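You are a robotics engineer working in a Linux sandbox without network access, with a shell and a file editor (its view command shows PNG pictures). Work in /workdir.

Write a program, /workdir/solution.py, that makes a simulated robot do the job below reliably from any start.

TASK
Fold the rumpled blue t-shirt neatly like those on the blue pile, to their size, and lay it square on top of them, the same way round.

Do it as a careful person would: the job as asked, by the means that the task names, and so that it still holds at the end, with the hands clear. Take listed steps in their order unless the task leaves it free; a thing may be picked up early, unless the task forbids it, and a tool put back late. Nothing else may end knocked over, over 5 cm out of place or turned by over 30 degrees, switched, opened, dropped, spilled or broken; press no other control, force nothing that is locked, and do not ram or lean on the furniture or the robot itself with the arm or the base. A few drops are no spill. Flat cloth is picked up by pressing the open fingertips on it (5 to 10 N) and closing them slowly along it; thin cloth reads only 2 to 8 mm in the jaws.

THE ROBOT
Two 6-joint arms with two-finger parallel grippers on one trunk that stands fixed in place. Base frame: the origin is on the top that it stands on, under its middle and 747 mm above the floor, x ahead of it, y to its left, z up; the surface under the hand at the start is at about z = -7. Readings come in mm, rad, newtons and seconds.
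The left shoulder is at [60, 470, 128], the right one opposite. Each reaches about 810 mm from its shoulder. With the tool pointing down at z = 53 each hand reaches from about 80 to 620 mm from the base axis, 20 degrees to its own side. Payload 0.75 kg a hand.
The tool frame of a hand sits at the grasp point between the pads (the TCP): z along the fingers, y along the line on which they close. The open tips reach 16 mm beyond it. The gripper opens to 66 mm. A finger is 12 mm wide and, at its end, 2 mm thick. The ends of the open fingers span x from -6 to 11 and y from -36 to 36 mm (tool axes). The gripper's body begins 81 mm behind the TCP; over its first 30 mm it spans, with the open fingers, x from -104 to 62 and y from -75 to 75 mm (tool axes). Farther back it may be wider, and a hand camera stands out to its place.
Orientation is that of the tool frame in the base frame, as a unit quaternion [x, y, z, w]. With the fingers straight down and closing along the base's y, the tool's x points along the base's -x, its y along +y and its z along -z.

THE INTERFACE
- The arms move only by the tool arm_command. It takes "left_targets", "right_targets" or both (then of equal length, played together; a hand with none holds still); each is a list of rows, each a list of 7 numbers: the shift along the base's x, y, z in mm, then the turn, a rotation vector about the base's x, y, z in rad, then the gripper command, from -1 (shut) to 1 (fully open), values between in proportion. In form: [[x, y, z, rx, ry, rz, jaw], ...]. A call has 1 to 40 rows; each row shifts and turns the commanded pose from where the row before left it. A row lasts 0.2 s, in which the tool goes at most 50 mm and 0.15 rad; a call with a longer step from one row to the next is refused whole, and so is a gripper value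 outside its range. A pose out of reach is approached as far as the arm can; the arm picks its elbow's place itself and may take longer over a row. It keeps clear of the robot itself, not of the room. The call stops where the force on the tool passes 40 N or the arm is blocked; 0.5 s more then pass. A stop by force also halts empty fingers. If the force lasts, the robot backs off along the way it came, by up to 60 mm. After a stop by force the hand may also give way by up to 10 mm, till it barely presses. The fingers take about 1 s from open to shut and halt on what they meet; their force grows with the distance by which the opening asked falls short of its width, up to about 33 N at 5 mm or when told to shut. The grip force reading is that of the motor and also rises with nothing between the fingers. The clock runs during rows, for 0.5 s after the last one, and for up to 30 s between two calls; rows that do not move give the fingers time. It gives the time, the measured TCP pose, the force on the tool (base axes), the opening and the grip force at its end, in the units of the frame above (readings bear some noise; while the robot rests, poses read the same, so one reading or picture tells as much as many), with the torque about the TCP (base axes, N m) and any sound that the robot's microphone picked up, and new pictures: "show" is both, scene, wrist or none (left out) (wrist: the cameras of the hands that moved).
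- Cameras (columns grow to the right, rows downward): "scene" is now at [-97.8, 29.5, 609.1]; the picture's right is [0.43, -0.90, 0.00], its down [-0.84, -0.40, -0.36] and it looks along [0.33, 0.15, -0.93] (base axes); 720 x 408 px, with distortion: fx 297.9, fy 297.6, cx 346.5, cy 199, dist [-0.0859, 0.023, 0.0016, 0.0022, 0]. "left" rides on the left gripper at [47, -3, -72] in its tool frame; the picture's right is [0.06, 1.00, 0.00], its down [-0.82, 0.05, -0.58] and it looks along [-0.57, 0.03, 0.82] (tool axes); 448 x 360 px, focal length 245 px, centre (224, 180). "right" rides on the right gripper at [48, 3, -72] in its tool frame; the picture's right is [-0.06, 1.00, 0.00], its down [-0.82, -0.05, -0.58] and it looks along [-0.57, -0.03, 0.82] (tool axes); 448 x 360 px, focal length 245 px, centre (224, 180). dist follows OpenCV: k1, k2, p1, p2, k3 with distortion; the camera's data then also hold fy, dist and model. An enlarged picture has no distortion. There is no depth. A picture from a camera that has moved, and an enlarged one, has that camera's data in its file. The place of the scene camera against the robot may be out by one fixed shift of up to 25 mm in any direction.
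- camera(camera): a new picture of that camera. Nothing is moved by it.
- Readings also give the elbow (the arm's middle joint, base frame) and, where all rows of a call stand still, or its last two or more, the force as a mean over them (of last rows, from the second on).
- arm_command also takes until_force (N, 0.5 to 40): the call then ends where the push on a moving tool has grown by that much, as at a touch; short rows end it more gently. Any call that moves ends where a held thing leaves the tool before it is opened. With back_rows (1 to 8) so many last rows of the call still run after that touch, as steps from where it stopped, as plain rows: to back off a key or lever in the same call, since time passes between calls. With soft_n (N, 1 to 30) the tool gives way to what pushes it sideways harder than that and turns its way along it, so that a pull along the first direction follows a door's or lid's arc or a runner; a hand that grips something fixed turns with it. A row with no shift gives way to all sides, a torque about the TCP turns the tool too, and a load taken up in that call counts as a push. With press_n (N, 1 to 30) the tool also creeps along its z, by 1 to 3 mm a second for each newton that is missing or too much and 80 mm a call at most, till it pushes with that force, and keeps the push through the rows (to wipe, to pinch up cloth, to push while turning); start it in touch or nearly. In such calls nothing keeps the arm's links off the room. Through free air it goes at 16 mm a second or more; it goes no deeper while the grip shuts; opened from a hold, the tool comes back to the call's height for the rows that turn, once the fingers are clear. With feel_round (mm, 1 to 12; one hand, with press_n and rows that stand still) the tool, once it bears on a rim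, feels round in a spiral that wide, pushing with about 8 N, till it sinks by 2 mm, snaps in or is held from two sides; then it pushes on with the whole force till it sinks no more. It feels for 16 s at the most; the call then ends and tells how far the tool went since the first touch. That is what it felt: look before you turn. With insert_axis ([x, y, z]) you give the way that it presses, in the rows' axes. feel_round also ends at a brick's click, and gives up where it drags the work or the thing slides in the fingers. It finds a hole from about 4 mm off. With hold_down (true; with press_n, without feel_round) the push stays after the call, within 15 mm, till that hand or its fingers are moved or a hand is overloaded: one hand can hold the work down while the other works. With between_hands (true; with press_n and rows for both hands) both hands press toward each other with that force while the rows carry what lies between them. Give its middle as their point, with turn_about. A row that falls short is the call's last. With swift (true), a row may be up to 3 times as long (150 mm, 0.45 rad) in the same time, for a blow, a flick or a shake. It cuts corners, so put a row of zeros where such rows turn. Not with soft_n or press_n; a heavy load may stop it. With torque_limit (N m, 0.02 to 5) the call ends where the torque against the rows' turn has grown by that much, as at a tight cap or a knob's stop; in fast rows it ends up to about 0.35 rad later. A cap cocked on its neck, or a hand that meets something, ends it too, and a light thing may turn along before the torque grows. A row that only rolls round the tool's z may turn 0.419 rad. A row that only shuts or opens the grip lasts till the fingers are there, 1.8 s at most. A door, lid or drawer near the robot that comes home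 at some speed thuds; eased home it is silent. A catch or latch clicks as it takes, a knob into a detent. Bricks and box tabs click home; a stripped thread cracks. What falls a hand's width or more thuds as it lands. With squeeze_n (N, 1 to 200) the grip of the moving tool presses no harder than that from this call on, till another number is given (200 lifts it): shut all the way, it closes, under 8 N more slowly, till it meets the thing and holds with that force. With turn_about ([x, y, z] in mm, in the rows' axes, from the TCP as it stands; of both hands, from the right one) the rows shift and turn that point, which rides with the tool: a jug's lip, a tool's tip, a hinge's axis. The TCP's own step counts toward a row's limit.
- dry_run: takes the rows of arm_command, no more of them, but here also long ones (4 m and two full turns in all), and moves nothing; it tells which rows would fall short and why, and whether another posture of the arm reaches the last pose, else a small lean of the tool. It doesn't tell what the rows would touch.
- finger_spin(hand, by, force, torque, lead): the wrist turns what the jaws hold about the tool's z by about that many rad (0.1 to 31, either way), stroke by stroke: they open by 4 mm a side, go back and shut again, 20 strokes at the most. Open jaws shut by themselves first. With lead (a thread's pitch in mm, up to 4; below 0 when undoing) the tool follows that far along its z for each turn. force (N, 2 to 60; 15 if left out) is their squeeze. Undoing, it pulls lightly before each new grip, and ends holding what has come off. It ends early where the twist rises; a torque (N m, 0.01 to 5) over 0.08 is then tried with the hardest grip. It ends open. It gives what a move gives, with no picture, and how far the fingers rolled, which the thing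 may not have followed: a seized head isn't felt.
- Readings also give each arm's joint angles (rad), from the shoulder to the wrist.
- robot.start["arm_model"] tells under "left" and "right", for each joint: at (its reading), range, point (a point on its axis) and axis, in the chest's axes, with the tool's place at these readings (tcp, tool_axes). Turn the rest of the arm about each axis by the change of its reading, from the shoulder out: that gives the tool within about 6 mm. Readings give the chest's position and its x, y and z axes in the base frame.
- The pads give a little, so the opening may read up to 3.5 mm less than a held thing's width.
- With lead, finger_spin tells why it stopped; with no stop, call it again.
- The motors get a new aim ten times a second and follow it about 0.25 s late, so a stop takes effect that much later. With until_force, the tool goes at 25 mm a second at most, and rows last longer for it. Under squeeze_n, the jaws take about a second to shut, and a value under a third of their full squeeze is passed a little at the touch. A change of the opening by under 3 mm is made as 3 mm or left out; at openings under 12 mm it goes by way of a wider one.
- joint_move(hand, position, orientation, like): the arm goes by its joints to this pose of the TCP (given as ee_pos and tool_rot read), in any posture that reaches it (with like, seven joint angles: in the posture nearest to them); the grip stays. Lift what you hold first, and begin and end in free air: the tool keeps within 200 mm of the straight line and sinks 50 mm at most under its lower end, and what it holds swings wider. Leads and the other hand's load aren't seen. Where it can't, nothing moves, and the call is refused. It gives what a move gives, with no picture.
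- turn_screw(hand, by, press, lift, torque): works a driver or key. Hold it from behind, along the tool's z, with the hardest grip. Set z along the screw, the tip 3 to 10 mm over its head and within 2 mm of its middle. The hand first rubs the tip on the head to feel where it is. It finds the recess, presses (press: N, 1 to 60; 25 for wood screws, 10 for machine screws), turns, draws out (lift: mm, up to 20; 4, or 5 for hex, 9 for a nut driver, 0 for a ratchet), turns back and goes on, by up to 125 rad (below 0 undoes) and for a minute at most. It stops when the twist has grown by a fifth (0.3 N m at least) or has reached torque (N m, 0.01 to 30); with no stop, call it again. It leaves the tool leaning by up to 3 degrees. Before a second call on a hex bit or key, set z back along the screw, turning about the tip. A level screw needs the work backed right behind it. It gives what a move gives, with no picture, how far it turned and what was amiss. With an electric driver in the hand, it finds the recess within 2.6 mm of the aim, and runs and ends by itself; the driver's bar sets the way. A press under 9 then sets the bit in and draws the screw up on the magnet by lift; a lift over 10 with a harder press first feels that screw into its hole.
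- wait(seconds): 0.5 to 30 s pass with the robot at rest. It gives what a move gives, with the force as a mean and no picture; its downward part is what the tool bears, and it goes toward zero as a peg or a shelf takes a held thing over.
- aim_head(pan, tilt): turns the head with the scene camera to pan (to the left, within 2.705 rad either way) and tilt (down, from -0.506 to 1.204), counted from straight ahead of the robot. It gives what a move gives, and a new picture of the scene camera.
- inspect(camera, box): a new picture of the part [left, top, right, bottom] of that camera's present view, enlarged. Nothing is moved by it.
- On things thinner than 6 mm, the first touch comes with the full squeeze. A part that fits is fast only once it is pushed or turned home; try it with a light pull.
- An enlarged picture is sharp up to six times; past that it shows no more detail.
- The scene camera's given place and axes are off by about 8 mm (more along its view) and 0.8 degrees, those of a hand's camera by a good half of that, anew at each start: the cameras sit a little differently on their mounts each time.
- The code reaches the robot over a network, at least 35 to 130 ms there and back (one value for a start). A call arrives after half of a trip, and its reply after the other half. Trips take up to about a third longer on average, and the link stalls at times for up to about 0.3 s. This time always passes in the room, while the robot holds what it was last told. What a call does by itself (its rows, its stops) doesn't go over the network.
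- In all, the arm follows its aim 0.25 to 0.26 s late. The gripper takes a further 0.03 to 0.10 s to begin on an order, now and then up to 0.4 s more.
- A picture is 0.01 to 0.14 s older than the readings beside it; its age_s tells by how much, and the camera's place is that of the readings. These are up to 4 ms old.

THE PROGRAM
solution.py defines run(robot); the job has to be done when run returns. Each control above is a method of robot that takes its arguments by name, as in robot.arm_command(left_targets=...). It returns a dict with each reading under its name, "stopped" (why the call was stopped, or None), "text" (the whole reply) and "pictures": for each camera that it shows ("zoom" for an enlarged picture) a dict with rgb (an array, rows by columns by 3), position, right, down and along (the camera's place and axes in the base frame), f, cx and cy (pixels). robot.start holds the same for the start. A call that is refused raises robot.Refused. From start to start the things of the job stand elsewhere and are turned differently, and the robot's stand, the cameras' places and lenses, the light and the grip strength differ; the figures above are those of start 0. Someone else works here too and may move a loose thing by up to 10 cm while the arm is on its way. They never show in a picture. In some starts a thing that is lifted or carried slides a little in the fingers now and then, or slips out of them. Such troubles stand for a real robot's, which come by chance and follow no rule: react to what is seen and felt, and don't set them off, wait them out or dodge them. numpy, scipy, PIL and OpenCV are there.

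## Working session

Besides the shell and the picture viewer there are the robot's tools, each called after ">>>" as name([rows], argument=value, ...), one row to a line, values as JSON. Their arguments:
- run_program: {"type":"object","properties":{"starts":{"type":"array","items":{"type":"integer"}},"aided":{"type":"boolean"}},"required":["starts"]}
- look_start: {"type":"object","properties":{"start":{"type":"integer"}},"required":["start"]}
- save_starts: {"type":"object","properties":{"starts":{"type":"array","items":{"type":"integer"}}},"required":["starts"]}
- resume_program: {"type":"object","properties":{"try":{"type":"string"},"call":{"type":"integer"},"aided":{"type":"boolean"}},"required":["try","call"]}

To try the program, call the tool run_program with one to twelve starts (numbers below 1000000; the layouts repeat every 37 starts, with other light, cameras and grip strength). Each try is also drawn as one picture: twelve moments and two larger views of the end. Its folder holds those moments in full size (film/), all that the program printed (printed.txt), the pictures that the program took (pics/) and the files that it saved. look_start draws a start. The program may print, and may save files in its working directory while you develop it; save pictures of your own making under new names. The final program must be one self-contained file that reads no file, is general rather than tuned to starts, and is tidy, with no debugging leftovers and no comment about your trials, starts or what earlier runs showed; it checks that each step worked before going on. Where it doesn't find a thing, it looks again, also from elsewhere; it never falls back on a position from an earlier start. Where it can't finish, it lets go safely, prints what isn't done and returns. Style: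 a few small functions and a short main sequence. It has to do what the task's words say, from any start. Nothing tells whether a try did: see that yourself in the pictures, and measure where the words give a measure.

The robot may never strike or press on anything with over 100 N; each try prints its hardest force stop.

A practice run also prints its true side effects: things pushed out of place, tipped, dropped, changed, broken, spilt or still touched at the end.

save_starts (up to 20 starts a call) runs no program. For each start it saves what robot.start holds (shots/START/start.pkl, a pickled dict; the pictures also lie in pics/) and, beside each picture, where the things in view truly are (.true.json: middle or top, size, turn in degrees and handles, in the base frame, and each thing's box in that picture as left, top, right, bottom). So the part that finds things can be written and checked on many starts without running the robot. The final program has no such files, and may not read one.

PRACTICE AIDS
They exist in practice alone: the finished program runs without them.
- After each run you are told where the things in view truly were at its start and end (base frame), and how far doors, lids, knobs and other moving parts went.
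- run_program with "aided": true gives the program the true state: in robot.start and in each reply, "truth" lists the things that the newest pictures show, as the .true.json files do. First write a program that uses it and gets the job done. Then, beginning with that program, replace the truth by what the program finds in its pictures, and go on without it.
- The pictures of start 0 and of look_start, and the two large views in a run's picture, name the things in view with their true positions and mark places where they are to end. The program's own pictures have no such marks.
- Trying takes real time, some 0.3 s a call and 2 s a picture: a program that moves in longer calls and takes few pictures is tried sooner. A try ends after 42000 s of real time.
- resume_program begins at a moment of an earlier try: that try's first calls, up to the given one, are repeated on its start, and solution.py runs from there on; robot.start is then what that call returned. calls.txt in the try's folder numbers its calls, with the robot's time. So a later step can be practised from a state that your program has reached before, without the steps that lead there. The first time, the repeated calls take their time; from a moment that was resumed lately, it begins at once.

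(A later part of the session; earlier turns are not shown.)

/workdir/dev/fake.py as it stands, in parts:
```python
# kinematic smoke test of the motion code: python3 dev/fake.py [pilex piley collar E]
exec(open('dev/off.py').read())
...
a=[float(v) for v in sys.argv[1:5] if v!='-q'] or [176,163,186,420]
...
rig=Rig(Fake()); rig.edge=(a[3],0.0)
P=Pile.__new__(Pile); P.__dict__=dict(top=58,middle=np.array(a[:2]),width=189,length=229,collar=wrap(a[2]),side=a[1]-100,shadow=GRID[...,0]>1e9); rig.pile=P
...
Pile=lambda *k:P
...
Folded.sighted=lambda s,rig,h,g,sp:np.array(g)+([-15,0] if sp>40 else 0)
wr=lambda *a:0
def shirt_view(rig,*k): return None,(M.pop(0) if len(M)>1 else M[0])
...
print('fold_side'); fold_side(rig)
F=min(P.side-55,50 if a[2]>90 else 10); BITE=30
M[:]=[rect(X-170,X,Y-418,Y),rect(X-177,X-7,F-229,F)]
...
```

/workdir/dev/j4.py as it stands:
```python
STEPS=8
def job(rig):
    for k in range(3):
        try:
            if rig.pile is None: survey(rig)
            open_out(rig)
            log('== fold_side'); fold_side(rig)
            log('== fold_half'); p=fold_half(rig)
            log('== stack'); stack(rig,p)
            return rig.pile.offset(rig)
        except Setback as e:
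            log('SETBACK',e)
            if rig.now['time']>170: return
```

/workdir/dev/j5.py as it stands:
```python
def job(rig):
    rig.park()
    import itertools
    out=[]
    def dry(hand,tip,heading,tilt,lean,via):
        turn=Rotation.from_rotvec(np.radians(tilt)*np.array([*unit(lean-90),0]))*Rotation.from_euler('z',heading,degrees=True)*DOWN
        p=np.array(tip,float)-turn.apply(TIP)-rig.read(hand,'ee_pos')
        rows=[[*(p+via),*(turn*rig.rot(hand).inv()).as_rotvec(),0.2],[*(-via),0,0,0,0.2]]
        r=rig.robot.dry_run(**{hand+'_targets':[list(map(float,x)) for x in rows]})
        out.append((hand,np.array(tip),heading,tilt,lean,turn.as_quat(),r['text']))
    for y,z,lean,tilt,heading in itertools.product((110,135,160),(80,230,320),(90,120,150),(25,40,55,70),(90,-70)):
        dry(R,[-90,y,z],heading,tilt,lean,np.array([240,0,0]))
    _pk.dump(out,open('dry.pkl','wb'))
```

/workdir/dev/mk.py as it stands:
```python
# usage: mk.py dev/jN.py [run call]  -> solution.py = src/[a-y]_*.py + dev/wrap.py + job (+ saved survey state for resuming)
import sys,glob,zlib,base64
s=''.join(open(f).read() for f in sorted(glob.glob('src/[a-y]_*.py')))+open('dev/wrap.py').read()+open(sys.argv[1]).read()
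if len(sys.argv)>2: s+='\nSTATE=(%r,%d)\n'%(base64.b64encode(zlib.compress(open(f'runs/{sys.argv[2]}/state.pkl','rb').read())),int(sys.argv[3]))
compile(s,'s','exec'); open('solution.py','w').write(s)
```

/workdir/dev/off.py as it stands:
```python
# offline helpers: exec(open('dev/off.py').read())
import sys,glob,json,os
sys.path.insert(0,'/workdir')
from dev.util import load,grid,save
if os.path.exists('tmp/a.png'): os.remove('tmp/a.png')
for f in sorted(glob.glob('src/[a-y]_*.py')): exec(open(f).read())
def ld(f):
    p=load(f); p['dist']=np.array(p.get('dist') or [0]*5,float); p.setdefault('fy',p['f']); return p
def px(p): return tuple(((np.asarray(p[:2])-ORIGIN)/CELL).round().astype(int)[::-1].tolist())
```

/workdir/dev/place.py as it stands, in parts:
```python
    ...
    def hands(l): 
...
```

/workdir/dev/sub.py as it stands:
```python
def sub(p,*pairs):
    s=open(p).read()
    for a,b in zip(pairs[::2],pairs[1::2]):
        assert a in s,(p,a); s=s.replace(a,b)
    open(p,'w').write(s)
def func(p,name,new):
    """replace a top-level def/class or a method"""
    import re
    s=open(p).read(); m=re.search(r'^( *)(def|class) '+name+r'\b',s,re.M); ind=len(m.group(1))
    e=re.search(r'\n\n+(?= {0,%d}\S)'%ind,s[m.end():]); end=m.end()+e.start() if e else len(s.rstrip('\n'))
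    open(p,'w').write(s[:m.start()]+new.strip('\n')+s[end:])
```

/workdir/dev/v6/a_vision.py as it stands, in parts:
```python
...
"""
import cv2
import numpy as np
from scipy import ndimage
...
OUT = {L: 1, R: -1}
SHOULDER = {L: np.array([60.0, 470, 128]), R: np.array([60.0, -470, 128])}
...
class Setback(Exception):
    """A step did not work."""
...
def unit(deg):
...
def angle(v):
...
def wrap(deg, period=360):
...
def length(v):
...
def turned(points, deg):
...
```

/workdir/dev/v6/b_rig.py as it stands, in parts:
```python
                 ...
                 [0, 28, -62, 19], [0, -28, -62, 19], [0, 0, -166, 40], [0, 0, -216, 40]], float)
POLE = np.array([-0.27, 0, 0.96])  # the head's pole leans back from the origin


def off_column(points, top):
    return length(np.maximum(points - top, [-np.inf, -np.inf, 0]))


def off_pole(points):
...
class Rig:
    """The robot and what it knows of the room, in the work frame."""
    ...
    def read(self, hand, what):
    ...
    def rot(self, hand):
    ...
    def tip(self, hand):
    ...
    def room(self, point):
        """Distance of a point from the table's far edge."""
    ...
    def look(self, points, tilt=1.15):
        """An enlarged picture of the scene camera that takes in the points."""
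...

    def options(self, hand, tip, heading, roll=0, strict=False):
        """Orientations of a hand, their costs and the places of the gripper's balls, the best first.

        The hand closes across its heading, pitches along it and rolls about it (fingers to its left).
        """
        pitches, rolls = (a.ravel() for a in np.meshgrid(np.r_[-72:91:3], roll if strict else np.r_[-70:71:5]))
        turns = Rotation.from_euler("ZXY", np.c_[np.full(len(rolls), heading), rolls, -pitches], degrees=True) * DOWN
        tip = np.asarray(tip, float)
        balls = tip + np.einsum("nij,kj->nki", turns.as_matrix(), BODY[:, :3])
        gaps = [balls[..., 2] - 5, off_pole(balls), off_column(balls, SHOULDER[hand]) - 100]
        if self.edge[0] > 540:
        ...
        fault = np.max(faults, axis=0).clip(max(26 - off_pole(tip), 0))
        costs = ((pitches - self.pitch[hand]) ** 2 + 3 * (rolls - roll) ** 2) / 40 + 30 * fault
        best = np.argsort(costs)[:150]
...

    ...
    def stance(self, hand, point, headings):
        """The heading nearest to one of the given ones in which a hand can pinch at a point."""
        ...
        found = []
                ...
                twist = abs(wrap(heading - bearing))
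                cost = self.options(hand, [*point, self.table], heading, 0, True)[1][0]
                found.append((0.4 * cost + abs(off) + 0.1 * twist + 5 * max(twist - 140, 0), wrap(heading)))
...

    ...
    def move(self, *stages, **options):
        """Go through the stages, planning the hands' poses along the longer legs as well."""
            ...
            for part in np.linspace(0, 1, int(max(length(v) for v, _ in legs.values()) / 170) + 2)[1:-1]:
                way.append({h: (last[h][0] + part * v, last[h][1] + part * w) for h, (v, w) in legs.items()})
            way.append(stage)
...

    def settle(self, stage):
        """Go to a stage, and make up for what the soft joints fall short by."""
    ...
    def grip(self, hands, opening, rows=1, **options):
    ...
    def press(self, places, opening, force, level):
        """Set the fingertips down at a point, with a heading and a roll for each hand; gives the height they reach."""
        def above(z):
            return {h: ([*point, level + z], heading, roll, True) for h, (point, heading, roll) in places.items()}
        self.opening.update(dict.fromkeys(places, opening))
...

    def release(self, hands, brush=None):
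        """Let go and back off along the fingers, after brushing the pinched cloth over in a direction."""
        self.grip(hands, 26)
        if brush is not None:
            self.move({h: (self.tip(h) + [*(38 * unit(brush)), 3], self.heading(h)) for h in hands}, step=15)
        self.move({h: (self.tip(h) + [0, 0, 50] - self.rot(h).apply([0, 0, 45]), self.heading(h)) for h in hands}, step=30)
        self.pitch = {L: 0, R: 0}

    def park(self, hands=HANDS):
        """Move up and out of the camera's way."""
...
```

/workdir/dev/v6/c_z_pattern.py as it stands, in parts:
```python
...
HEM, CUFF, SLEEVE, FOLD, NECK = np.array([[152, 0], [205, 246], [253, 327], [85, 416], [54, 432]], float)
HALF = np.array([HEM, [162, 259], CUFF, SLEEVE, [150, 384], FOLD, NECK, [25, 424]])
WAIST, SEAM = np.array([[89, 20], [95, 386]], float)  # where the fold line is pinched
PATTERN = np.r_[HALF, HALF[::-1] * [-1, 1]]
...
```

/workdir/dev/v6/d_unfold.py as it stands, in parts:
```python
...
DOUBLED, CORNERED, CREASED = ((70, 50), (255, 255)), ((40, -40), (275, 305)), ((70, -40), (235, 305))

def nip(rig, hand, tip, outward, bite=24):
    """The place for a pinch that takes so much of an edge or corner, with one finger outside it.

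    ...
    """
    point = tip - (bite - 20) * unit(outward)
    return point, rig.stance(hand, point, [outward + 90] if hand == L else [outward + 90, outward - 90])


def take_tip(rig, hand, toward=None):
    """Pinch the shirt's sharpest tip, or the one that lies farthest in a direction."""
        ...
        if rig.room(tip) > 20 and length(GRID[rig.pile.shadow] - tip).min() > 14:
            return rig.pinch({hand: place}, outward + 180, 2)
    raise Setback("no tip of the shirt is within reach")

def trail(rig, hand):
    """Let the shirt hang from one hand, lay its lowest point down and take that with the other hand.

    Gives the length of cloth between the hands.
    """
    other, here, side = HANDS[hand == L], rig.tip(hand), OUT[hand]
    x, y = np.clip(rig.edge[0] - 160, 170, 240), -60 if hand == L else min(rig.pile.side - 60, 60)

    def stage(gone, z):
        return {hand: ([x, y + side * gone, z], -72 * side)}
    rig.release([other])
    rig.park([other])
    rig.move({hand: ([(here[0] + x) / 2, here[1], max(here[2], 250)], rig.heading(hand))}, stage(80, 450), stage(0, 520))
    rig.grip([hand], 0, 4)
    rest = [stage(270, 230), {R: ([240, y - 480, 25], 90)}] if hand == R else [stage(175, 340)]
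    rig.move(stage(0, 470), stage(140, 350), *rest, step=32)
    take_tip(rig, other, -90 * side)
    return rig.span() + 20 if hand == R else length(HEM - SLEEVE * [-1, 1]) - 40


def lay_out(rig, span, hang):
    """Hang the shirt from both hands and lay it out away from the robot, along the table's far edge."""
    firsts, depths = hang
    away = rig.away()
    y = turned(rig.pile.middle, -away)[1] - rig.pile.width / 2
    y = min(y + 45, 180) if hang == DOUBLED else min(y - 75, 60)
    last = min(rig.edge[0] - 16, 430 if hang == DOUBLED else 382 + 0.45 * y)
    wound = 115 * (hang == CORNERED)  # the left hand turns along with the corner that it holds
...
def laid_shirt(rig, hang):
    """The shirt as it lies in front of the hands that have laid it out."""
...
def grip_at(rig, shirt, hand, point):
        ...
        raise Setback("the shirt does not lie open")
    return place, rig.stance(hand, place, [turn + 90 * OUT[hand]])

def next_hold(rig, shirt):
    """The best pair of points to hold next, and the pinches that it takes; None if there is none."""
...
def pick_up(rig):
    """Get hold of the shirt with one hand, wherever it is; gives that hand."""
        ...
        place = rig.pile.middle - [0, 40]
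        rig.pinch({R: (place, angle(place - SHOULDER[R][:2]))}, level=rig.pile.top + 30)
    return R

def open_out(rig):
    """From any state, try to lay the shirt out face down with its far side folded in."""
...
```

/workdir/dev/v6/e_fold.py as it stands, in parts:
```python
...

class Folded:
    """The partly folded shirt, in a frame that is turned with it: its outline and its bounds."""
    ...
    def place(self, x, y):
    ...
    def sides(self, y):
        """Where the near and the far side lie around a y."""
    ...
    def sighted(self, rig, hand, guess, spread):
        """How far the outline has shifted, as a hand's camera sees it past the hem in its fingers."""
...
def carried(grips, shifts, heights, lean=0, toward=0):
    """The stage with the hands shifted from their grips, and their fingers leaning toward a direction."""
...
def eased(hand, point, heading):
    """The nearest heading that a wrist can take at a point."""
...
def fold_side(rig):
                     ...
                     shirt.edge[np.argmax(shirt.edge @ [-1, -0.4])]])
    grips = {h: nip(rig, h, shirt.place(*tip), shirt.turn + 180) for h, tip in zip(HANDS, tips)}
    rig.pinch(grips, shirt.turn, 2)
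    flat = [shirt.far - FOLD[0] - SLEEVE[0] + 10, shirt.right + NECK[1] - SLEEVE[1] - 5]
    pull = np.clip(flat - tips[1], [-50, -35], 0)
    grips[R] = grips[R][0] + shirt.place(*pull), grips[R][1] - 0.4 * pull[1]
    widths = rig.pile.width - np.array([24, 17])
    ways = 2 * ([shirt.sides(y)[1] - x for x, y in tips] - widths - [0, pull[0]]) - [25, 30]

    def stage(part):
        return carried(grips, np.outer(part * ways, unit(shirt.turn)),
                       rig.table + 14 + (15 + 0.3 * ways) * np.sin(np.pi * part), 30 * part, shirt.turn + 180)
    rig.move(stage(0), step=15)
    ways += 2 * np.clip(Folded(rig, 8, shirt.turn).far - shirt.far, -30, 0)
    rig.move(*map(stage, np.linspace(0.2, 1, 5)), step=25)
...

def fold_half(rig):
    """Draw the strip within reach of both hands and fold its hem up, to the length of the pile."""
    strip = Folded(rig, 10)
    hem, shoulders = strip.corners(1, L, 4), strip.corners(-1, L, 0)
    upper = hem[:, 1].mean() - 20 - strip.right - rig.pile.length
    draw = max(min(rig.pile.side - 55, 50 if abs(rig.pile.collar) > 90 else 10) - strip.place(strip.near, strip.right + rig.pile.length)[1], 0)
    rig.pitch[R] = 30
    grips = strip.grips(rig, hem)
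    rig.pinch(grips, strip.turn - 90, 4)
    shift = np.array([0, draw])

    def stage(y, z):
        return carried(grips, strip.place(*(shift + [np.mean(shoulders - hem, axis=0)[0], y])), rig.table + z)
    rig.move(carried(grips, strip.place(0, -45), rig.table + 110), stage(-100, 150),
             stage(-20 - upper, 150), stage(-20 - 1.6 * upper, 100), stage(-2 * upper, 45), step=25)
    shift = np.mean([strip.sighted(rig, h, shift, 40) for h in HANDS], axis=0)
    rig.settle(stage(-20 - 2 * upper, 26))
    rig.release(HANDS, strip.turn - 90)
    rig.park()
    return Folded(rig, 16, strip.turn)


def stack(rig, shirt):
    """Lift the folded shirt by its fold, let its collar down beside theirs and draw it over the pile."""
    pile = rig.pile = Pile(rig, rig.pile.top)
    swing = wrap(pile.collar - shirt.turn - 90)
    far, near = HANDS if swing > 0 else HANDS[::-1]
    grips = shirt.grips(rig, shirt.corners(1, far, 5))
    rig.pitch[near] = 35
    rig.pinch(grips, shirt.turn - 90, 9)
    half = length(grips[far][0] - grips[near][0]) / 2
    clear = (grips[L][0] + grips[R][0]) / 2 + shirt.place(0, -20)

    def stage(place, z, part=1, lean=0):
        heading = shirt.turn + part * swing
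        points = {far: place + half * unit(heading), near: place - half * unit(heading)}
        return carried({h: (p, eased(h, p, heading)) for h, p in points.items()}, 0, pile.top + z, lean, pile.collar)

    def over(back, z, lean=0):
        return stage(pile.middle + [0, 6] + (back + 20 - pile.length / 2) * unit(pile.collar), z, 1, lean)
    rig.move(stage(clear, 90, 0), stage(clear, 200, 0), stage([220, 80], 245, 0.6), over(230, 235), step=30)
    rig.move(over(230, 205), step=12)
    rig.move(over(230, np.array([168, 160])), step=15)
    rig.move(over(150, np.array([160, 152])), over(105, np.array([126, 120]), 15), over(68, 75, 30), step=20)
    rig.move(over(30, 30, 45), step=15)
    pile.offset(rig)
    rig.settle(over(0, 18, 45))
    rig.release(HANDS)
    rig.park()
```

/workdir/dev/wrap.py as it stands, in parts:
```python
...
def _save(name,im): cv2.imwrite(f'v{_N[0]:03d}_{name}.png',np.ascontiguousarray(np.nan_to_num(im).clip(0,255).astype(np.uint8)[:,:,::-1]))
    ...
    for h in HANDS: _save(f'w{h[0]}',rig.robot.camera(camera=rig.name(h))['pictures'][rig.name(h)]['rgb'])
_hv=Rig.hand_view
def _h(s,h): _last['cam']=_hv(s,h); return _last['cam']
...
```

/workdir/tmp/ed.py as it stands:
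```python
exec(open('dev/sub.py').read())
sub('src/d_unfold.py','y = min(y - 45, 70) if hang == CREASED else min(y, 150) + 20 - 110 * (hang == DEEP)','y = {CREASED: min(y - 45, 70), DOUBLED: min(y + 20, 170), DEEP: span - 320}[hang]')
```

View /workdir/tmp/a.png

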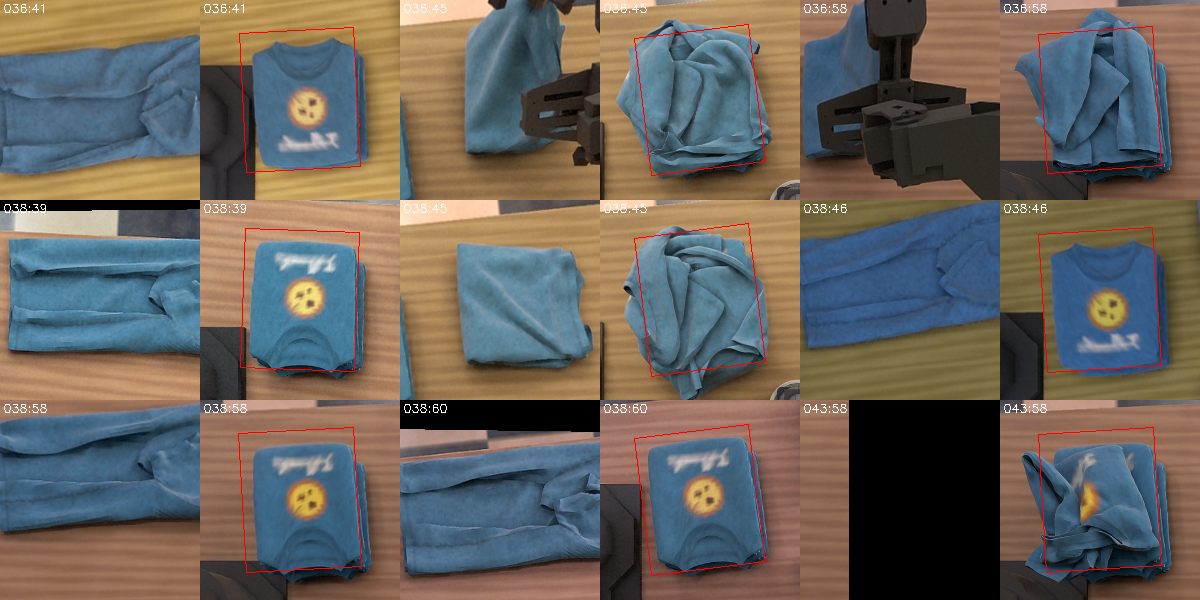

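```bash
cd /workdir
cat > /tmp/e.py <<'E'
exec(open('dev/sub.py').read())
B,D,F='src/b_rig.py','src/d_unfold.py','src/e_fold.py'
sub('src/c_z_pattern.py','[[89, 20], [95, 386]]','[[91, 20], [106, 382]]')
sub(B,'def options(self, hand, tip, heading, roll=0, strict=False):','def options(self, hand, tip, heading, roll=0, pitch=0, strict=False):',
 '(pitches - self.pitch[hand]) ** 2','(pitches - pitch - self.pitch[hand]) ** 2',
 'heading, 0, True)[1][0]','heading, strict=True)[1][0]',
 'heading, roll, True) for h','heading, roll, 0, True) for h',
 '''POLE = np.array([-0.27, 0, 0.96])  # the head's pole leans back from the origin
''','''POLE = np.array([-0.27, 0, 0.96])  # the head's pole leans back from the origin

# Kinds of pinch: the least gap that the cloth has to leave, and the opening, lean and added depth of each try.
INSIDE = 0.15, ((40, 0, 0), (48, 7, 0), (56, -7, 0), (66, 0, 0))
EDGE = 0.15, ((40, 3, 0), (48, 16, 0), (48, 2, 26), (56, 9, 34))
ALL_LAYERS = 4.8, ((66, 7, 0), (66, 14, 7), (66, 10, -7))
''')
func(B,'pinch','''
    def pinch(self, places, kind, level=None):
        """Pinch up the cloth at a point, with a heading and an inward direction for each hand.

        The fingers lean inward, so that both of them touch at an edge. Gives the points and headings that held.
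        """
        (least, tries), grips, empty = kind, {}, places
        for opening, lean, deeper in tries:
            grips.update({h: (p + deeper * unit(inward), heading) for h, (p, heading, inward) in empty.items()})
            leaning = {h: (*grips[h], lean * unit(inward - heading)[1]) for h, (_, heading, inward) in empty.items()}
            height = self.press(leaning, opening, 8, self.table if level is None else level)
            if level is None:
                self.table = (self.table + np.clip(height - 1, -15, 8)) / 2
            self.grip(empty, 0)
            empty = {h: places[h] for h in places if not least < self.read(h, "finger_gap") < 25}
            if not empty:
                self.shift(dict.fromkeys(places, [0, 0, 35]))
                return grips
            self.opening.update(dict.fromkeys(empty, 14))
            self.shift(dict.fromkeys(empty, [0, 0, 35]))
        raise Setback("the fingers did not catch the cloth")
''')
func(B,'release','''
    def release(self, hands, brush=None):
        """Let go and back off along the fingers, after brushing the pinched cloth over in a direction for each hand."""
        self.grip(hands, 26)
        if brush:
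            self.shift({h: [*(38 * unit(brush[h])), 3] for h in hands}, step=15)
        self.move({h: (self.tip(h) + [0, 0, 50] - self.rot(h).apply([0, 0, 45]), self.heading(h)) for h in hands}, step=30)
        self.pitch = {L: 0, R: 0}
''')
sub(D,'''def nip(rig, hand, tip, outward, bite=24):
    """The place for a pinch that takes so much of an edge''','''def nip(rig, hand, tip, outward):
    """The place for a pinch that takes an edge''','tip - (bite - 20) * unit','tip - 4 * unit',
 'outward + 90, outward - 90])\n','outward + 90, outward - 90]), outward + 180\n',
 'rig.pinch({hand: place}, outward + 180, 2)','rig.pinch({hand: place}, EDGE)',
 'return place, rig.stance(hand, place, [turn + 90 * OUT[hand]])','return place, rig.stance(hand, place, [turn + 90 * OUT[hand]]), turn + 180',
 'rig.pinch({R: (place, angle(place - SHOULDER[R][:2]))}, level=rig.pile.top + 30)','rig.pinch({R: (place, angle(place - SHOULDER[R][:2]), 0)}, INSIDE, rig.pile.top + 30)')
func(D,'trail','''
def trail(rig, hand):
    """Let the shirt hang from one hand, lay its lowest point down and take that with the other hand.

    Gives the length of cloth between the hands.
    """
    other, here = HANDS[hand == L], rig.tip(hand)
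    if hand == R:
        start, way = [np.clip(rig.edge[0] - 160, 170, 240), min(rig.pile.side - 70, 60)], -90
    else:
        start, way = [min(rig.edge[0] - 200, 170), -90], np.interp(rig.pile.side, [60, 200], [15, 55])

    def stage(gone, z):
        return {hand: ([*(start + gone * unit(way)), z], -72 * OUT[hand])}
    rig.release([other])
    rig.park([other])
    rig.move({hand: ([(here[0] + 220) / 2, min(here[1], 20), max(here[2], 250)], rig.heading(hand))},
             stage(80, 450), stage(0, 520))
    rig.grip([hand], 0, 4)
    rest = [stage(270, 230), {R: ([240, start[1] - 480, 25], 90)}] if hand == R else [stage(175, 340)]
    rig.move(stage(0, 470), stage(140, 350), *rest, step=32)
    take_tip(rig, other, way + 180)
    return rig.span() + 20 if hand == R else length(HEM - SLEEVE * [-1, 1]) - 40
''')
func(D,'open_out','''
def change_hold(rig, hand):
    """Take a tip that points at the robot from that hand's side, and then the lowest point; gives the span."""
    rig.shift({L: [0, -45, 0]}, step=15)
    rig.release([hand])
    take_tip(rig, hand, 140 if hand == L else 210)
    return trail(rig, hand)


def open_out(rig):
    """From any state, try to lay the shirt out face down with its far side folded in."""
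    span, hang, face_down = trail(rig, pick_up(rig)), DOUBLED, False
    changing = itertools.cycle(HANDS)
    for _ in range(STEPS):
        lay_out(rig, span, hang)
        shirt = laid_shirt(rig, hang)
        if face_down and shirt.match > 0.9:
            rig.release(HANDS)
            return rig.park()
        hold = next_hold(rig, shirt)
        if hold is None:
            span, hang, face_down = change_hold(rig, next(changing)), DOUBLED, False
        else:
            (left, right), places = hold
            rig.release(places)
            rig.pinch(places, INSIDE)
            span, hang = (length(left - right) + 6, CREASED) if L in places else (length(left - right) - 15, CORNERED)
            face_down, changing = hang == CREASED and shirt.face_up, itertools.cycle(HANDS)
    raise Setback("the shirt does not lie open")
''')
sub('src/a_vision.py','import cv2\n','import itertools\n\nimport cv2\n')
sub(D,'else 382 + 0.45 * y)','else 378 + 0.3 * y)')
func(F,'corners','''
    def corners(self, end, depth):
        """Points near the far and the near corner of the left (1) or the right (-1) end, so far in from that end."""
        near, far = self.sides(self.left - 30 if end > 0 else self.right + 55)
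        return np.array([[x, end * (max(end * self.edge[np.abs(self.edge[:, 0] - x) < 5, 1]) - depth)]
                         for x in (far - 15, near + 17)])
''')
func(F,'grips','''
    def gripped(self, grips):
        return turned([grips[h][0] for h in HANDS], -self.turn)
''')
sub(F,'''    grips = {h: nip(rig, h, shirt.place(*tip), shirt.turn + 180) for h, tip in zip(HANDS, tips)}
    rig.pinch(grips, shirt.turn, 2)
''','''    grips = rig.pinch({h: nip(rig, h, shirt.place(*tip), shirt.turn + 180) for h, tip in zip(HANDS, tips)}, EDGE)
    tips = shirt.gripped(grips) - [4, 0]
''','''    ways = 2 * ([shirt''','''    back = np.clip(28 - rig.room(shirt.place(shirt.far, -100)), 0, 30)
    ways = 2 * ([shirt''','np.outer(part * ways, unit','np.outer(part * ways - back, unit',
'''    ways += 2 * np.clip(Folded(rig, 8, shirt.turn).far - shirt.far, -30, 0)''','''    ways += 2 * (back + np.clip(Folded(rig, 8, shirt.turn).far - shirt.far, -30 - back, 0))''',
'np.array([24, 17])','np.array([14, 10])')
func(F,'fold_half','''
def fold_half(rig):
    """Draw the strip within reach of both hands and fold its hem up, to the length of the pile."""
    strip = Folded(rig, 10)
    rig.pitch[R] = 30
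    grips = rig.pinch({h: (p, rig.stance(h, p, [strip.turn]), strip.turn - 90)
                       for h, p in zip(HANDS, turned(strip.corners(1, 4), strip.turn))}, EDGE)
    hem, shoulders = strip.gripped(grips), strip.corners(-1, 0)
    upper = hem[:, 1].mean() - 24 - strip.right - rig.pile.length
    draw = min(rig.pile.side - 30, 70) - strip.place(strip.near, strip.right + rig.pile.length)[1]
    shift = np.array([0, max(draw, 0)])

    def stage(y, z):
        return carried(grips, strip.place(*(shift + [np.mean(shoulders - hem, axis=0)[0] - 7, y])), rig.table + z)
    rig.move(carried(grips, strip.place(0, -45), rig.table + 110), stage(-60, 150),
             stage(-20 - upper, 150), stage(-20 - 1.6 * upper, 100), stage(-2 * upper, 45), step=25)
    shift = np.mean([strip.sighted(rig, h, shift, 40) for h in HANDS], axis=0)
    rig.settle(stage(-20 - 2 * upper, 26))
    rig.release(HANDS, dict.fromkeys(HANDS, strip.turn - 90))
    rig.park()
    return Folded(rig, 16, strip.turn)
''')
func(F,'stack','''
def stack(rig, shirt):
    """Take the folded shirt by both sides near its collar, turn it over, and lay it on the pile, fold first."""
    pile = rig.pile = Pile(rig, rig.pile.top)
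    swing = wrap(pile.collar - shirt.turn - 90)
    sense = np.sign(swing)
    near, far = shirt.sides(shirt.right + SHOULDERS + 10)
    middle, half = shirt.place((near + far) / 2, shirt.right + SHOULDERS), (far - near) / 2 - 19
    depth = shirt.left - shirt.right - SHOULDERS
    headings = {L: shirt.turn - 90, R: shirt.turn - 90 * sense}

    def grips(place, swung=0, over=0):
        found = {}
        for h in HANDS:
            inward = shirt.turn + 90 + 90 * sense * OUT[h] + swung * swing
            point = place - half * unit(inward)
            found[h] = point, eased(h, point, headings[h] + swung * swing - 180 * over * sense * OUT[h]), inward
        return found

    def stage(place, z, lean, swung=1, over=1):
        return {h: ([*point, pile.top + z], heading, *(lean * unit(inward - heading)[::-1]))
                for h, (point, heading, inward) in grips(place, swung, over).items()}

    def above(back, z):
        return stage(pile.middle + ((depth - SHOULDERS) / 2 - back) * unit(pile.collar), z, 45)
    rig.pitch = {L: 20, R: 0}
    rig.pinch(grips(middle), ALL_LAYERS)
    clear, free = middle + shirt.place(0, 70), np.array([240, 20])
    rig.move(stage(middle + shirt.place(0, 30), 20, 10, 0, 0), stage(clear, 130, 15, 0, 0),
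             stage(free, depth + 30, 25, 0.5, 0), stage(free, depth + 30, 50, 1, 0), step=30)
    peek(rig)
    rig.move(*[stage(free, depth + 30, 50, 1, over) for over in (0.25, 0.5, 0.75, 1)])
    peek(rig)
    rig.move(above(depth + 12, depth + 35), step=25)
    rig.move(above(depth + 12, depth - 12), step=12)
    rig.move(*[above(back * depth, z * depth) for back, z in ((0.72, 0.82), (0.45, 0.63), (0.22, 0.38))], step=20)
    peek(rig)
    rig.settle(above(0, 18))
    peek(rig)
    rig.release(HANDS, {h: inward + 180 for h, (_, _, inward) in grips(free, 1).items()})
    rig.park()
''')
sub(F,'class Folded:','SHOULDERS = 55  # how far below its collar the folded shirt is carried\n\n\nclass Folded:')
sub('dev/wrap.py','_hv=Rig.hand_view','''def peek(rig):
    c=(rig.tip(L)+rig.tip(R))/2; cam=rig.look([c+[a,b,z] for a in(-130,130) for b in(-130,130) for z in(0,60-c[2])]); im=cam['rgb']; _save('wp',cv2.resize(im,(260,260),interpolation=cv2.INTER_AREA))
_hv=Rig.hand_view''')
sub('dev/fake.py','wr=lambda *a:0','wr=peek=lambda *a:0','F=min(P.side-55,50 if a[2]>90 else 10)','F=min(P.side-30,70)','F-229','F-220')
E
python3 /tmp/e.py; python3 dev/fake.py 184 232 178 400 | sed -n '/^fold_half/,/^lay/p;/^trail/,$p'
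```

```text
fold_half
   l [315, 382, 208] h-34 r0 p-0 c0 | r [279, -338, 208] h36 r0 p30 c0
   l [330, 283, 175] h-22 r0 p-0 c0 | r [258, -197, 175] h28 r0 p30 c0
   l [344, 184, 143] h-11 r0 p-0 c0 | r [238, -56, 143] h19 r0 p30 c0
   l [359, 86, 110] h-0 r-3 p-0 c0 | r [217, 86, 110] h10 r-3 p30 c0
   l [359, 86, 46] h-0 r-3 p-0 c0 | r [217, 86, 46] h10 r-3 p30 c0
   l [359, 86, 11] h-0 r-3 p-0 c0 | r [217, 86, 11] h10 r-3 p30 c0
   l [359, 41, 114] h-0 r0 p-0 c0 | r [217, 41, 114] h10 r0 p30 c0
   l [352, 195, 154] h-0 r0 p-0 c0 | r [210, 195, 154] h10 r35 p30 c92
   l [352, 74, 154] h-0 r0 p-0 c0 | r [210, 74, 154] h10 r0 p30 c0
   l [352, -23, 104] h-0 r-5 p6 c3 | r [210, -23, 104] h10 r0 p30 c0
   l [352, -67, 49] h-0 r-10 p9 c10 | r [210, -67, 49] h10 r0 p30 c0
   l [352, -87, 30] h-0 r-10 p15 c13 | r [210, -87, 30] h10 r0 p33 c0
   l [340, -117, 126] h0 r-25 p18 c55 | r [186, -129, 121] h10 r0 p30 c0
   l [340, -117, 150] h-0 r-30 p12 c71 | r [186, -129, 150] h10 r5 p15 c8
   l [330, 32, 172] h-11 r0 p3 c0 | r [214, -217, 172] h19 r0 p-0 c0
   l [320, 181, 195] h-22 r0 p-0 c0 | r [243, -305, 195] h28 r0 p-0 c0
   l [310, 331, 218] h-34 r0 p-0 c0 | r [271, -392, 218] h36 r0 p-0 c0
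   l [300, 480, 240] h-45 r0 p-0 c0 | r [300, -480, 240] h45 r0 p-0 c0
stack
   l [312, 336, 209] h-56 r0 p21 c0 | r [278, -384, 209] h12 r0 p-0 c0
   l [324, 192, 177] h-68 r0 p21 c0 | r [256, -288, 177] h-22 r0 p-0 c0
   l [335, 49, 146] h-79 r0 p21 c0 | r [235, -191, 146] h-55 r0 p-0 c0
   l [347, -95, 114] h-90 r-7 p33 c4 | r [213, -95, 114] h-88 r7 p-0 c0
   l [347, -95, 49] h-90 r-7 p24 c0 | r [213, -95, 49] h-88 r7 p-0 c0
   l [347, -95, 14] h-90 r-7 p24 c0 | r [213, -95, 14] h-88 r7 p-0 c0
   l [347, -65, 78] h-90 r-10 p21 c0 | r [213, -65, 78] h-87 r10 p-0 c0
   l [347, -25, 188] h-90 r-15 p30 c3 | r [213, -25, 188] h-85 r15 p-0 c0
   l [288, 67, 253] h-46 r-25 p21 c0 | r [192, -27, 253] h-46 r25 p-0 c0
   l [242, 87, 253] h-2 r-50 p21 c0 | r [238, -47, 253] h-2 r50 p-0 c0
   l [242, 87, 253] h-47 r-35 p51 c0 | r [238, -47, 253] h43 r35 p36 c0
   l [242, 87, 253] h-92 r0 p69 c0 | r [238, -47, 253] h88 r0 p51 c0
   l [242, 87, 253] h-137 r35 p54 c0 | r [238, -47, 253] h133 r-35 p36 c0
   l [242, 87, 253] h178 r50 p21 c0 | r [238, -47, 253] h178 r-50 p-0 c0
   l [275, 191, 256] h178 r0 p21 c0 | r [271, 57, 256] h178 r-25 p-12 c50
   l [308, 295, 258] h178 r30 p21 c17 | r [304, 161, 258] h178 r-55 p-6 c8
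   l [308, 295, 211] h178 r25 p15 c31 | r [304, 161, 211] h178 r-50 p-0 c2
   l [250, 297, 193] h178 r30 p-0 c27 | r [245, 163, 193] h178 r-45 p-0 c0
   l [206, 298, 162] h178 r30 p3 c24 | r [201, 164, 162] h178 r-45 p-0 c0
   l [168, 300, 121] h178 r30 p6 c22 | r [163, 166, 121] h178 r-45 p-0 c0
   l [131, 301, 76] h178 r20 p21 c47 | r [127, 167, 76] h178 r-45 p-0 c0
   l [149, 353, 168] h178 r0 p21 c0 | r [124, 97, 161] h178 r-15 p-0 c17
   l [149, 353, 168] h178 r0 p-0 c0 | r [124, 97, 161] h178 r-15 p-0 c17
   l [187, 384, 186] h-148 r0 p-0 c0 | r [168, -47, 181] h145 r0 p-0 c0
   l [225, 416, 204] h-114 r0 p-0 c0 | r [212, -191, 200] h112 r0 p-0 c0
   l [262, 448, 222] h-79 r0 p-0 c0 | r [256, -336, 220] h78 r0 p-0 c0
   l [300, 480, 240] h-45 r0 p-0 c0 | r [300, -480, 240] h45 r0 p-0 c0
lay
trail
   r [406, -310, 103] h90 r0 p-0 c0
   r [406, -310, 150] h90 r0 p-0 c0
   r [353, -395, 195] h68 r0 p-0 c0
   r [300, -480, 240] h45 r0 p-0 c0
   l [343, 40, 132] h25 r0 p-0 c0
   l [302, 20, 250] h25 r-15 p0 c17
   l [269, -12, 350] h-24 r-10 p42 c52
   l [235, -43, 450] h-72 r0 p63 c99
   l [170, -90, 520] h-72 r0 p84 c176
   l [170, -90, 470] h-72 r0 p72 c130
   l [227, -49, 410] h-72 r0 p54 c73
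   l [284, -9, 350] h-72 r0 p39 c38
   l [312, 12, 340] h-72 r0 p36 c32
```

```bash
cd /workdir; cat > /tmp/e.py <<'E'
exec(open('dev/sub.py').read())
sub('src/b_rig.py','''                way.append({h: (last[h][0] + part * v, last[h][1] + part * w) for h, (v, w) in legs.items()})''','''                way.append({h: (last[h][0] + part * v, last[h][1] + part * w, *stage[h][2:4])
                            for h, (v, w) in legs.items()})''')
E
python3 /tmp/e.py; for a in "84 241 4 600" "114 224 186 365" "237 298 183 460" "176 163 186 420"; do echo $a; python3 dev/fake.py $a | sed -n '/^stack/,/^lay/p' | sed -n '7p;11,22p' | sed 's/, /,/g; s/^ *//'; done
```

```text
84 241 4 600
l [213,-95,14] h-90 r7 p21 c0 | r [347,-95,14] h90 r7 p3 c0
l [235,87,253] h-176 r50 p21 c0 | r [245,-47,253] h4 r50 p-0 c0
l [235,87,253] h-131 r35 p54 c0 | r [245,-47,253] h-41 r35 p-36 c0
l [235,87,253] h-86 r0 p69 c0 | r [245,-47,253] h-86 r0 p-51 c0
l [235,87,253] h-41 r-35 p51 c0 | r [245,-47,253] h-90 r-5 p-51 c0
l [235,87,253] h4 r-50 p21 c0 | r [245,-47,253] h-90 r-5 p-51 c0
l [143,158,255] h4 r-45 p21 c0 | r [152,24,255] h-79 r20 p-39 c0
l [50,228,256] h4 r-45 p21 c0 | r [60,95,256] h-68 r20 p-39 c0
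l [-42,299,258] h4 r-40 p9 c5 | r [-33,166,258] h-58 r10 p-48 c11
l [-42,299,211] h4 r-35 p12 c10 | r [-33,166,211] h-58 r10 p-39 c10
l [16,303,193] h4 r-30 p21 c17 | r [25,170,193] h-63 r20 p-42 c0
l [60,306,162] h4 r-25 p39 c39 | r [69,173,162] h-67 r15 p-42 c0
l [98,309,121] h4 r-15 p-0 c79 | r [107,175,121] h-70 r10 p-42 c0
114 224 186 365
l [323,-95,14] h-90 r-7 p21 c0 | r [187,-95,14] h-85 r7 p-3 c0
l [233,88,253] h6 r-50 p21 c0 | r [247,-48,253] h6 r50 p-0 c0
l [233,88,253] h-39 r-35 p51 c0 | r [247,-48,253] h51 r35 p36 c0
l [233,88,253] h-84 r0 p69 c0 | r [247,-48,253] h96 r0 p51 c0
l [233,88,253] h-129 r35 p54 c0 | r [247,-48,253] h141 r-35 p36 c0
l [233,88,253] h-174 r50 p21 c0 | r [247,-48,253] h-174 r-50 p-0 c0
l [231,196,256] h-174 r45 p21 c0 | r [245,61,256] h-174 r-45 p-0 c0
l [228,304,258] h-174 r40 p12 c3 | r [242,169,258] h-174 r-50 p-12 c5
l [228,304,211] h-174 r35 p12 c9 | r [242,169,211] h-174 r-45 p-6 c1
l [170,298,193] h-174 r35 p21 c8 | r [185,163,193] h-174 r-45 p-0 c0
l [126,294,162] h-174 r35 p24 c8 | r [140,158,162] h-174 r-45 p-0 c0
l [88,290,121] h-174 r30 p36 c23 | r [103,154,121] h-174 r-45 p-0 c0
l [52,286,76] h-174 r35 p-36 c86 | r [66,151,76] h-174 r-40 p12 c5
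237 298 183 460
l [347,-95,14] h-90 r-7 p24 c0 | r [213,-95,14] h-88 r7 p-0 c0
l [236,87,253] h3 r-50 p21 c0 | r [244,-47,253] h3 r50 p-0 c0
l [236,87,253] h-42 r-35 p51 c0 | r [244,-47,253] h48 r35 p36 c0
l [236,87,253] h-87 r0 p69 c0 | r [244,-47,253] h93 r0 p51 c0
l [236,87,253] h-132 r35 p54 c0 | r [244,-47,253] h138 r-35 p36 c0
l [236,87,253] h-177 r50 p21 c0 | r [244,-47,253] h-177 r-50 p-0 c0
l [296,229,256] h-176 r45 p18 c0 | r [303,95,255] h-177 r-45 p-0 c0
l [355,371,258] h-174 r20 p21 c47 | r [362,237,258] h-177 r-70 p-30 c963
l [355,371,211] h-174 r15 p21 c67 | r [362,237,211] h-177 r-70 p-27 c454
l [297,368,193] h-177 r15 p9 c71 | r [304,234,193] h-177 r-65 p-15 c36
l [253,366,162] h-177 r20 p-6 c64 | r [260,232,162] h-177 r-55 p-12 c11
l [215,364,121] h-177 r20 p-3 c60 | r [222,230,121] h-177 r-50 p-3 c2
l [179,362,76] h-177 r10 p21 c92 | r [186,228,76] h-177 r-45 p-0 c0
176 163 186 420
l [347,-133,14] h-90 r-7 p33 c4 | r [213,-133,14] h-90 r7 p-0 c0
l [233,87,253] h6 r-50 p21 c0 | r [247,-47,253] h6 r50 p-0 c0
l [233,87,253] h-39 r-35 p51 c0 | r [247,-47,253] h51 r35 p36 c0
l [233,87,253] h-84 r0 p69 c0 | r [247,-47,253] h96 r0 p51 c0
l [233,87,253] h-129 r35 p54 c0 | r [247,-47,253] h141 r-35 p36 c0
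l [233,87,253] h-174 r50 p21 c0 | r [247,-47,253] h-174 r-50 p-0 c0
l [290,242,258] h-174 r45 p18 c0 | r [304,109,258] h-174 r-45 p-6 c1
l [290,242,211] h-174 r40 p12 c3 | r [304,109,211] h-174 r-45 p-0 c0
l [232,236,193] h-174 r40 p18 c2 | r [246,103,193] h-174 r-45 p-0 c0
l [188,232,162] h-174 r40 p18 c2 | r [202,98,162] h-174 r-45 p-0 c0
l [150,228,121] h-174 r40 p15 c3 | r [164,94,121] h-174 r-45 p-0 c0
l [114,224,76] h-174 r40 p12 c3 | r [128,91,76] h-174 r-45 p-0 c0
l [117,291,163] h-174 r0 p21 c0 | r [136,21,161] h-174 r0 p-0 c0
```

```bash
cd /workdir; sed -i 's/^STEPS=8/STEPS=6/' dev/j4.py; python3 dev/mk.py dev/j4.py; python3 -m pyflakes solution.py 2>/dev/null | head; grep -c ALL_LAYERS solution.py; grep -n "^STATE" solution.py
```

```text
2
977:STATE=None
```

>>> run_program(starts=[39,40,41,42,43,45,60], aided=true)

```text
start 39: the program ran to its end; ended at 254 s after 124 calls; force stops 0; side effects: none; picture: runs/046_start39/film.png
truly, at the start (base frame, mm): rumpled blue t-shirt middle [201.0, -207.0, 19.0], its own corners (two of the hem, then the upper outer ends) [[182.0, -202.0, -6.0], [222.0, -256.0, -6.0], [247.0, -289.0, -2.0], [128.0, -140.0, -6.0]], the middle of its top edge [212.0, -321.0, -6.0], 24% lying open; folded blue t-shirt middle [184.0, 232.0, 45.0], turned 87.0 degrees; folded blue t-shirt middle [171.0, 233.0, 24.0], turned 89.0 degrees; folded blue t-shirt middle [180.0, 230.0, 3.0], turned 86.0 degrees
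truly, at the end (base frame, mm): rumpled blue t-shirt middle [188.0, 228.0, 69.0], its own corners (two of the hem, then the upper outer ends) [[84.0, 151.0, 62.0], [86.0, 236.0, 59.0], [188.0, 191.0, 71.0], [177.0, 248.0, 60.0]], the middle of its top edge [89.0, 208.0, 61.0], 26% lying open; folded blue t-shirt middle [184.0, 233.0, 45.0], turned 87.0 degrees; folded blue t-shirt middle [171.0, 234.0, 24.0], turned 89.0 degrees; folded blue t-shirt middle [180.0, 230.0, 3.0], turned 86.0 degrees

start 40: the program ran to its end; ended at 255 s after 121 calls; force stops 0; side effects: none; picture: runs/046_start40/film.png
truly, at the start (base frame, mm): rumpled blue t-shirt middle [228.0, -202.0, 24.0], its own corners (two of the hem, then the upper outer ends) [[209.0, -200.0, 0.0], [257.0, -247.0, 0.0], [288.0, -276.0, 4.0], [145.0, -148.0, 0.0]], the middle of its top edge [259.0, -313.0, 0.0], 24% lying open; folded blue t-shirt middle [240.0, 218.0, 51.0], turned 91.0 degrees; folded blue t-shirt middle [227.0, 218.0, 29.0], turned 92.0 degrees; folded blue t-shirt middle [235.0, 215.0, 9.0], turned 89.0 degrees
truly, at the end (base frame, mm): rumpled blue t-shirt middle [247.0, 225.0, 76.0], its own corners (two of the hem, then the upper outer ends) [[166.0, 157.0, 67.0], [151.0, 250.0, 63.0], [252.0, 175.0, 83.0], [246.0, 220.0, 73.0]], the middle of its top edge [137.0, 209.0, 64.0], 27% lying open; folded blue t-shirt middle [239.0, 218.0, 51.0], turned 91.0 degrees; folded blue t-shirt middle [226.0, 219.0, 29.0], turned 92.0 degrees; folded blue t-shirt middle [235.0, 215.0, 9.0], turned 89.0 degrees

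start 41: the program ran to its end; ended at 371 s after 192 calls; force stops 1, the hardest at 55 N; side effects: shop shirt is still touched; picture: runs/046_start41/film.png
truly, at the start (base frame, mm): rumpled blue t-shirt middle [126.0, 146.0, 23.0], its own corners (two of the hem, then the upper outer ends) [[143.0, 139.0, -2.0], [111.0, 197.0, -2.0], [91.0, 234.0, 2.0], [189.0, 70.0, -2.0]], the middle of its top edge [130.0, 261.0, -2.0], 24% lying open; folded blue t-shirt middle [84.0, -241.0, 49.0], turned -94.0 degrees; folded blue t-shirt middle [97.0, -243.0, 28.0], turned -93.0 degrees; folded blue t-shirt middle [89.0, -239.0, 7.0], turned -96.0 degrees
truly, at the end (base frame, mm): rumpled blue t-shirt middle [245.0, 168.0, 14.0], its own corners (two of the hem, then the upper outer ends) [[235.0, 435.0, 36.0], [220.0, 264.0, -1.0], [228.0, 54.0, -2.0], [261.0, 95.0, 10.0]], the middle of its top edge [213.0, 6.0, 14.0], 35% lying open; folded blue t-shirt middle [96.0, -245.0, 28.0], turned -94.0 degrees; folded blue t-shirt middle [88.0, -241.0, 7.0], turned -96.0 degrees; folded blue t-shirt middle [84.0, -243.0, 49.0], turned -95.0 degrees

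start 42: the program ran to its end; ended at 238 s after 137 calls; force stops 0; side effects: shop shirt is still touched; picture: runs/046_start42/film.png
truly, at the start (base frame, mm): rumpled blue t-shirt middle [262.0, -199.0, 17.0], its own corners (two of the hem, then the upper outer ends) [[247.0, -187.0, -7.0], [264.0, -252.0, -7.0], [275.0, -293.0, -3.0], [219.0, -110.0, -8.0]], the middle of its top edge [231.0, -309.0, -7.0], 24% lying open; folded blue t-shirt middle [203.0, 244.0, 43.0], turned 94.0 degrees; folded blue t-shirt middle [190.0, 244.0, 22.0], turned 95.0 degrees; folded blue t-shirt middle [199.0, 241.0, 2.0], turned 92.0 degrees
truly, at the end (base frame, mm): rumpled blue t-shirt middle [366.0, 63.0, 6.0], its own corners (two of the hem, then the upper outer ends) [[228.0, 143.0, 6.0], [360.0, 174.0, 14.0], [436.0, 30.0, 0.0], [361.0, -157.0, 3.0]], the middle of its top edge [459.0, 66.0, -18.0], 42% lying open; folded blue t-shirt middle [199.0, 243.0, 2.0], turned 92.0 degrees; folded blue t-shirt middle [203.0, 246.0, 43.0], turned 93.0 degrees; folded blue t-shirt middle [190.0, 246.0, 22.0], turned 94.0 degrees

start 43: the program ran to its end; ended at 178 s after 98 calls; force stops 0; side effects: shop shirt is still touched; picture: runs/046_start43/film.png
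truly, at the start (base frame, mm): rumpled blue t-shirt middle [147.0, -170.0, 20.0], its own corners (two of the hem, then the upper outer ends) [[128.0, -168.0, -4.0], [176.0, -215.0, -4.0], [206.0, -244.0, 0.0], [64.0, -116.0, -4.0]], the middle of its top edge [177.0, -281.0, -4.0], 24% lying open; folded blue t-shirt middle [137.0, 192.0, 47.0], turned 92.0 degrees; folded blue t-shirt middle [124.0, 193.0, 26.0], turned 93.0 degrees; folded blue t-shirt middle [133.0, 190.0, 5.0], turned 91.0 degrees
truly, at the end (base frame, mm): rumpled blue t-shirt middle [345.0, 1.0, 148.0], its own corners (two of the hem, then the upper outer ends) [[327.0, 16.0, 339.0], [323.0, 39.0, 152.0], [396.0, -7.0, -32.0], [290.0, 51.0, 60.0]], the middle of its top edge [358.0, -56.0, 0.0], 10% lying open; folded blue t-shirt middle [133.0, 190.0, 5.0], turned 91.0 degrees; folded blue t-shirt middle [137.0, 193.0, 47.0], turned 92.0 degrees; folded blue t-shirt middle [124.0, 193.0, 26.0], turned 93.0 degrees

start 45: the program ran to its end; ended at 261 s after 125 calls; force stops 0; side effects: none; picture: runs/046_start45/film.png
truly, at the start (base frame, mm): rumpled blue t-shirt middle [295.0, -241.0, 19.0], its own corners (two of the hem, then the upper outer ends) [[276.0, -239.0, -5.0], [324.0, -285.0, -5.0], [355.0, -314.0, -1.0], [212.0, -188.0, -6.0]], the middle of its top edge [326.0, -351.0, -5.0], 24% lying open; folded blue t-shirt middle [176.0, 163.0, 45.0], turned 96.0 degrees
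truly, at the end (base frame, mm): rumpled blue t-shirt middle [188.0, 152.0, 71.0], its own corners (two of the hem, then the upper outer ends) [[100.0, 73.0, 61.0], [89.0, 171.0, 63.0], [184.0, 99.0, 73.0], [190.0, 166.0, 60.0]], the middle of its top edge [84.0, 114.0, 63.0], 26% lying open; folded blue t-shirt middle [176.0, 163.0, 45.0], turned 96.0 degrees; folded blue t-shirt middle [163.0, 162.0, 24.0], turned 97.0 degrees; folded blue t-shirt middle [172.0, 160.0, 3.0], turned 95.0 degrees

start 60: the program ran to its end; ended at 309 s after 150 calls; force stops 0; side effects: none; picture: runs/046_start60/film.png
truly, at the start (base frame, mm): rumpled blue t-shirt middle [126.0, -220.0, 20.0], its own corners (two of the hem, then the upper outer ends) [[110.0, -211.0, -5.0], [135.0, -273.0, -5.0], [152.0, -312.0, -1.0], [71.0, -138.0, -5.0]], the middle of its top edge [111.0, -334.0, -5.0], 24% lying open; folded blue t-shirt middle [114.0, 224.0, 46.0], turned 96.0 degrees; folded blue t-shirt middle [101.0, 223.0, 25.0], turned 97.0 degrees
truly, at the end (base frame, mm): rumpled blue t-shirt middle [125.0, 237.0, 70.0], its own corners (two of the hem, then the upper outer ends) [[29.0, 206.0, 65.0], [24.0, 265.0, 59.0], [113.0, 187.0, 72.0], [111.0, 259.0, 61.0]], the middle of its top edge [33.0, 195.0, 78.0], 26% lying open; folded blue t-shirt middle [114.0, 224.0, 46.0], turned 96.0 degrees; folded blue t-shirt middle [101.0, 223.0, 25.0], turned 97.0 degrees; folded blue t-shirt middle [110.0, 221.0, 4.0], turned 95.0 degrees
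```

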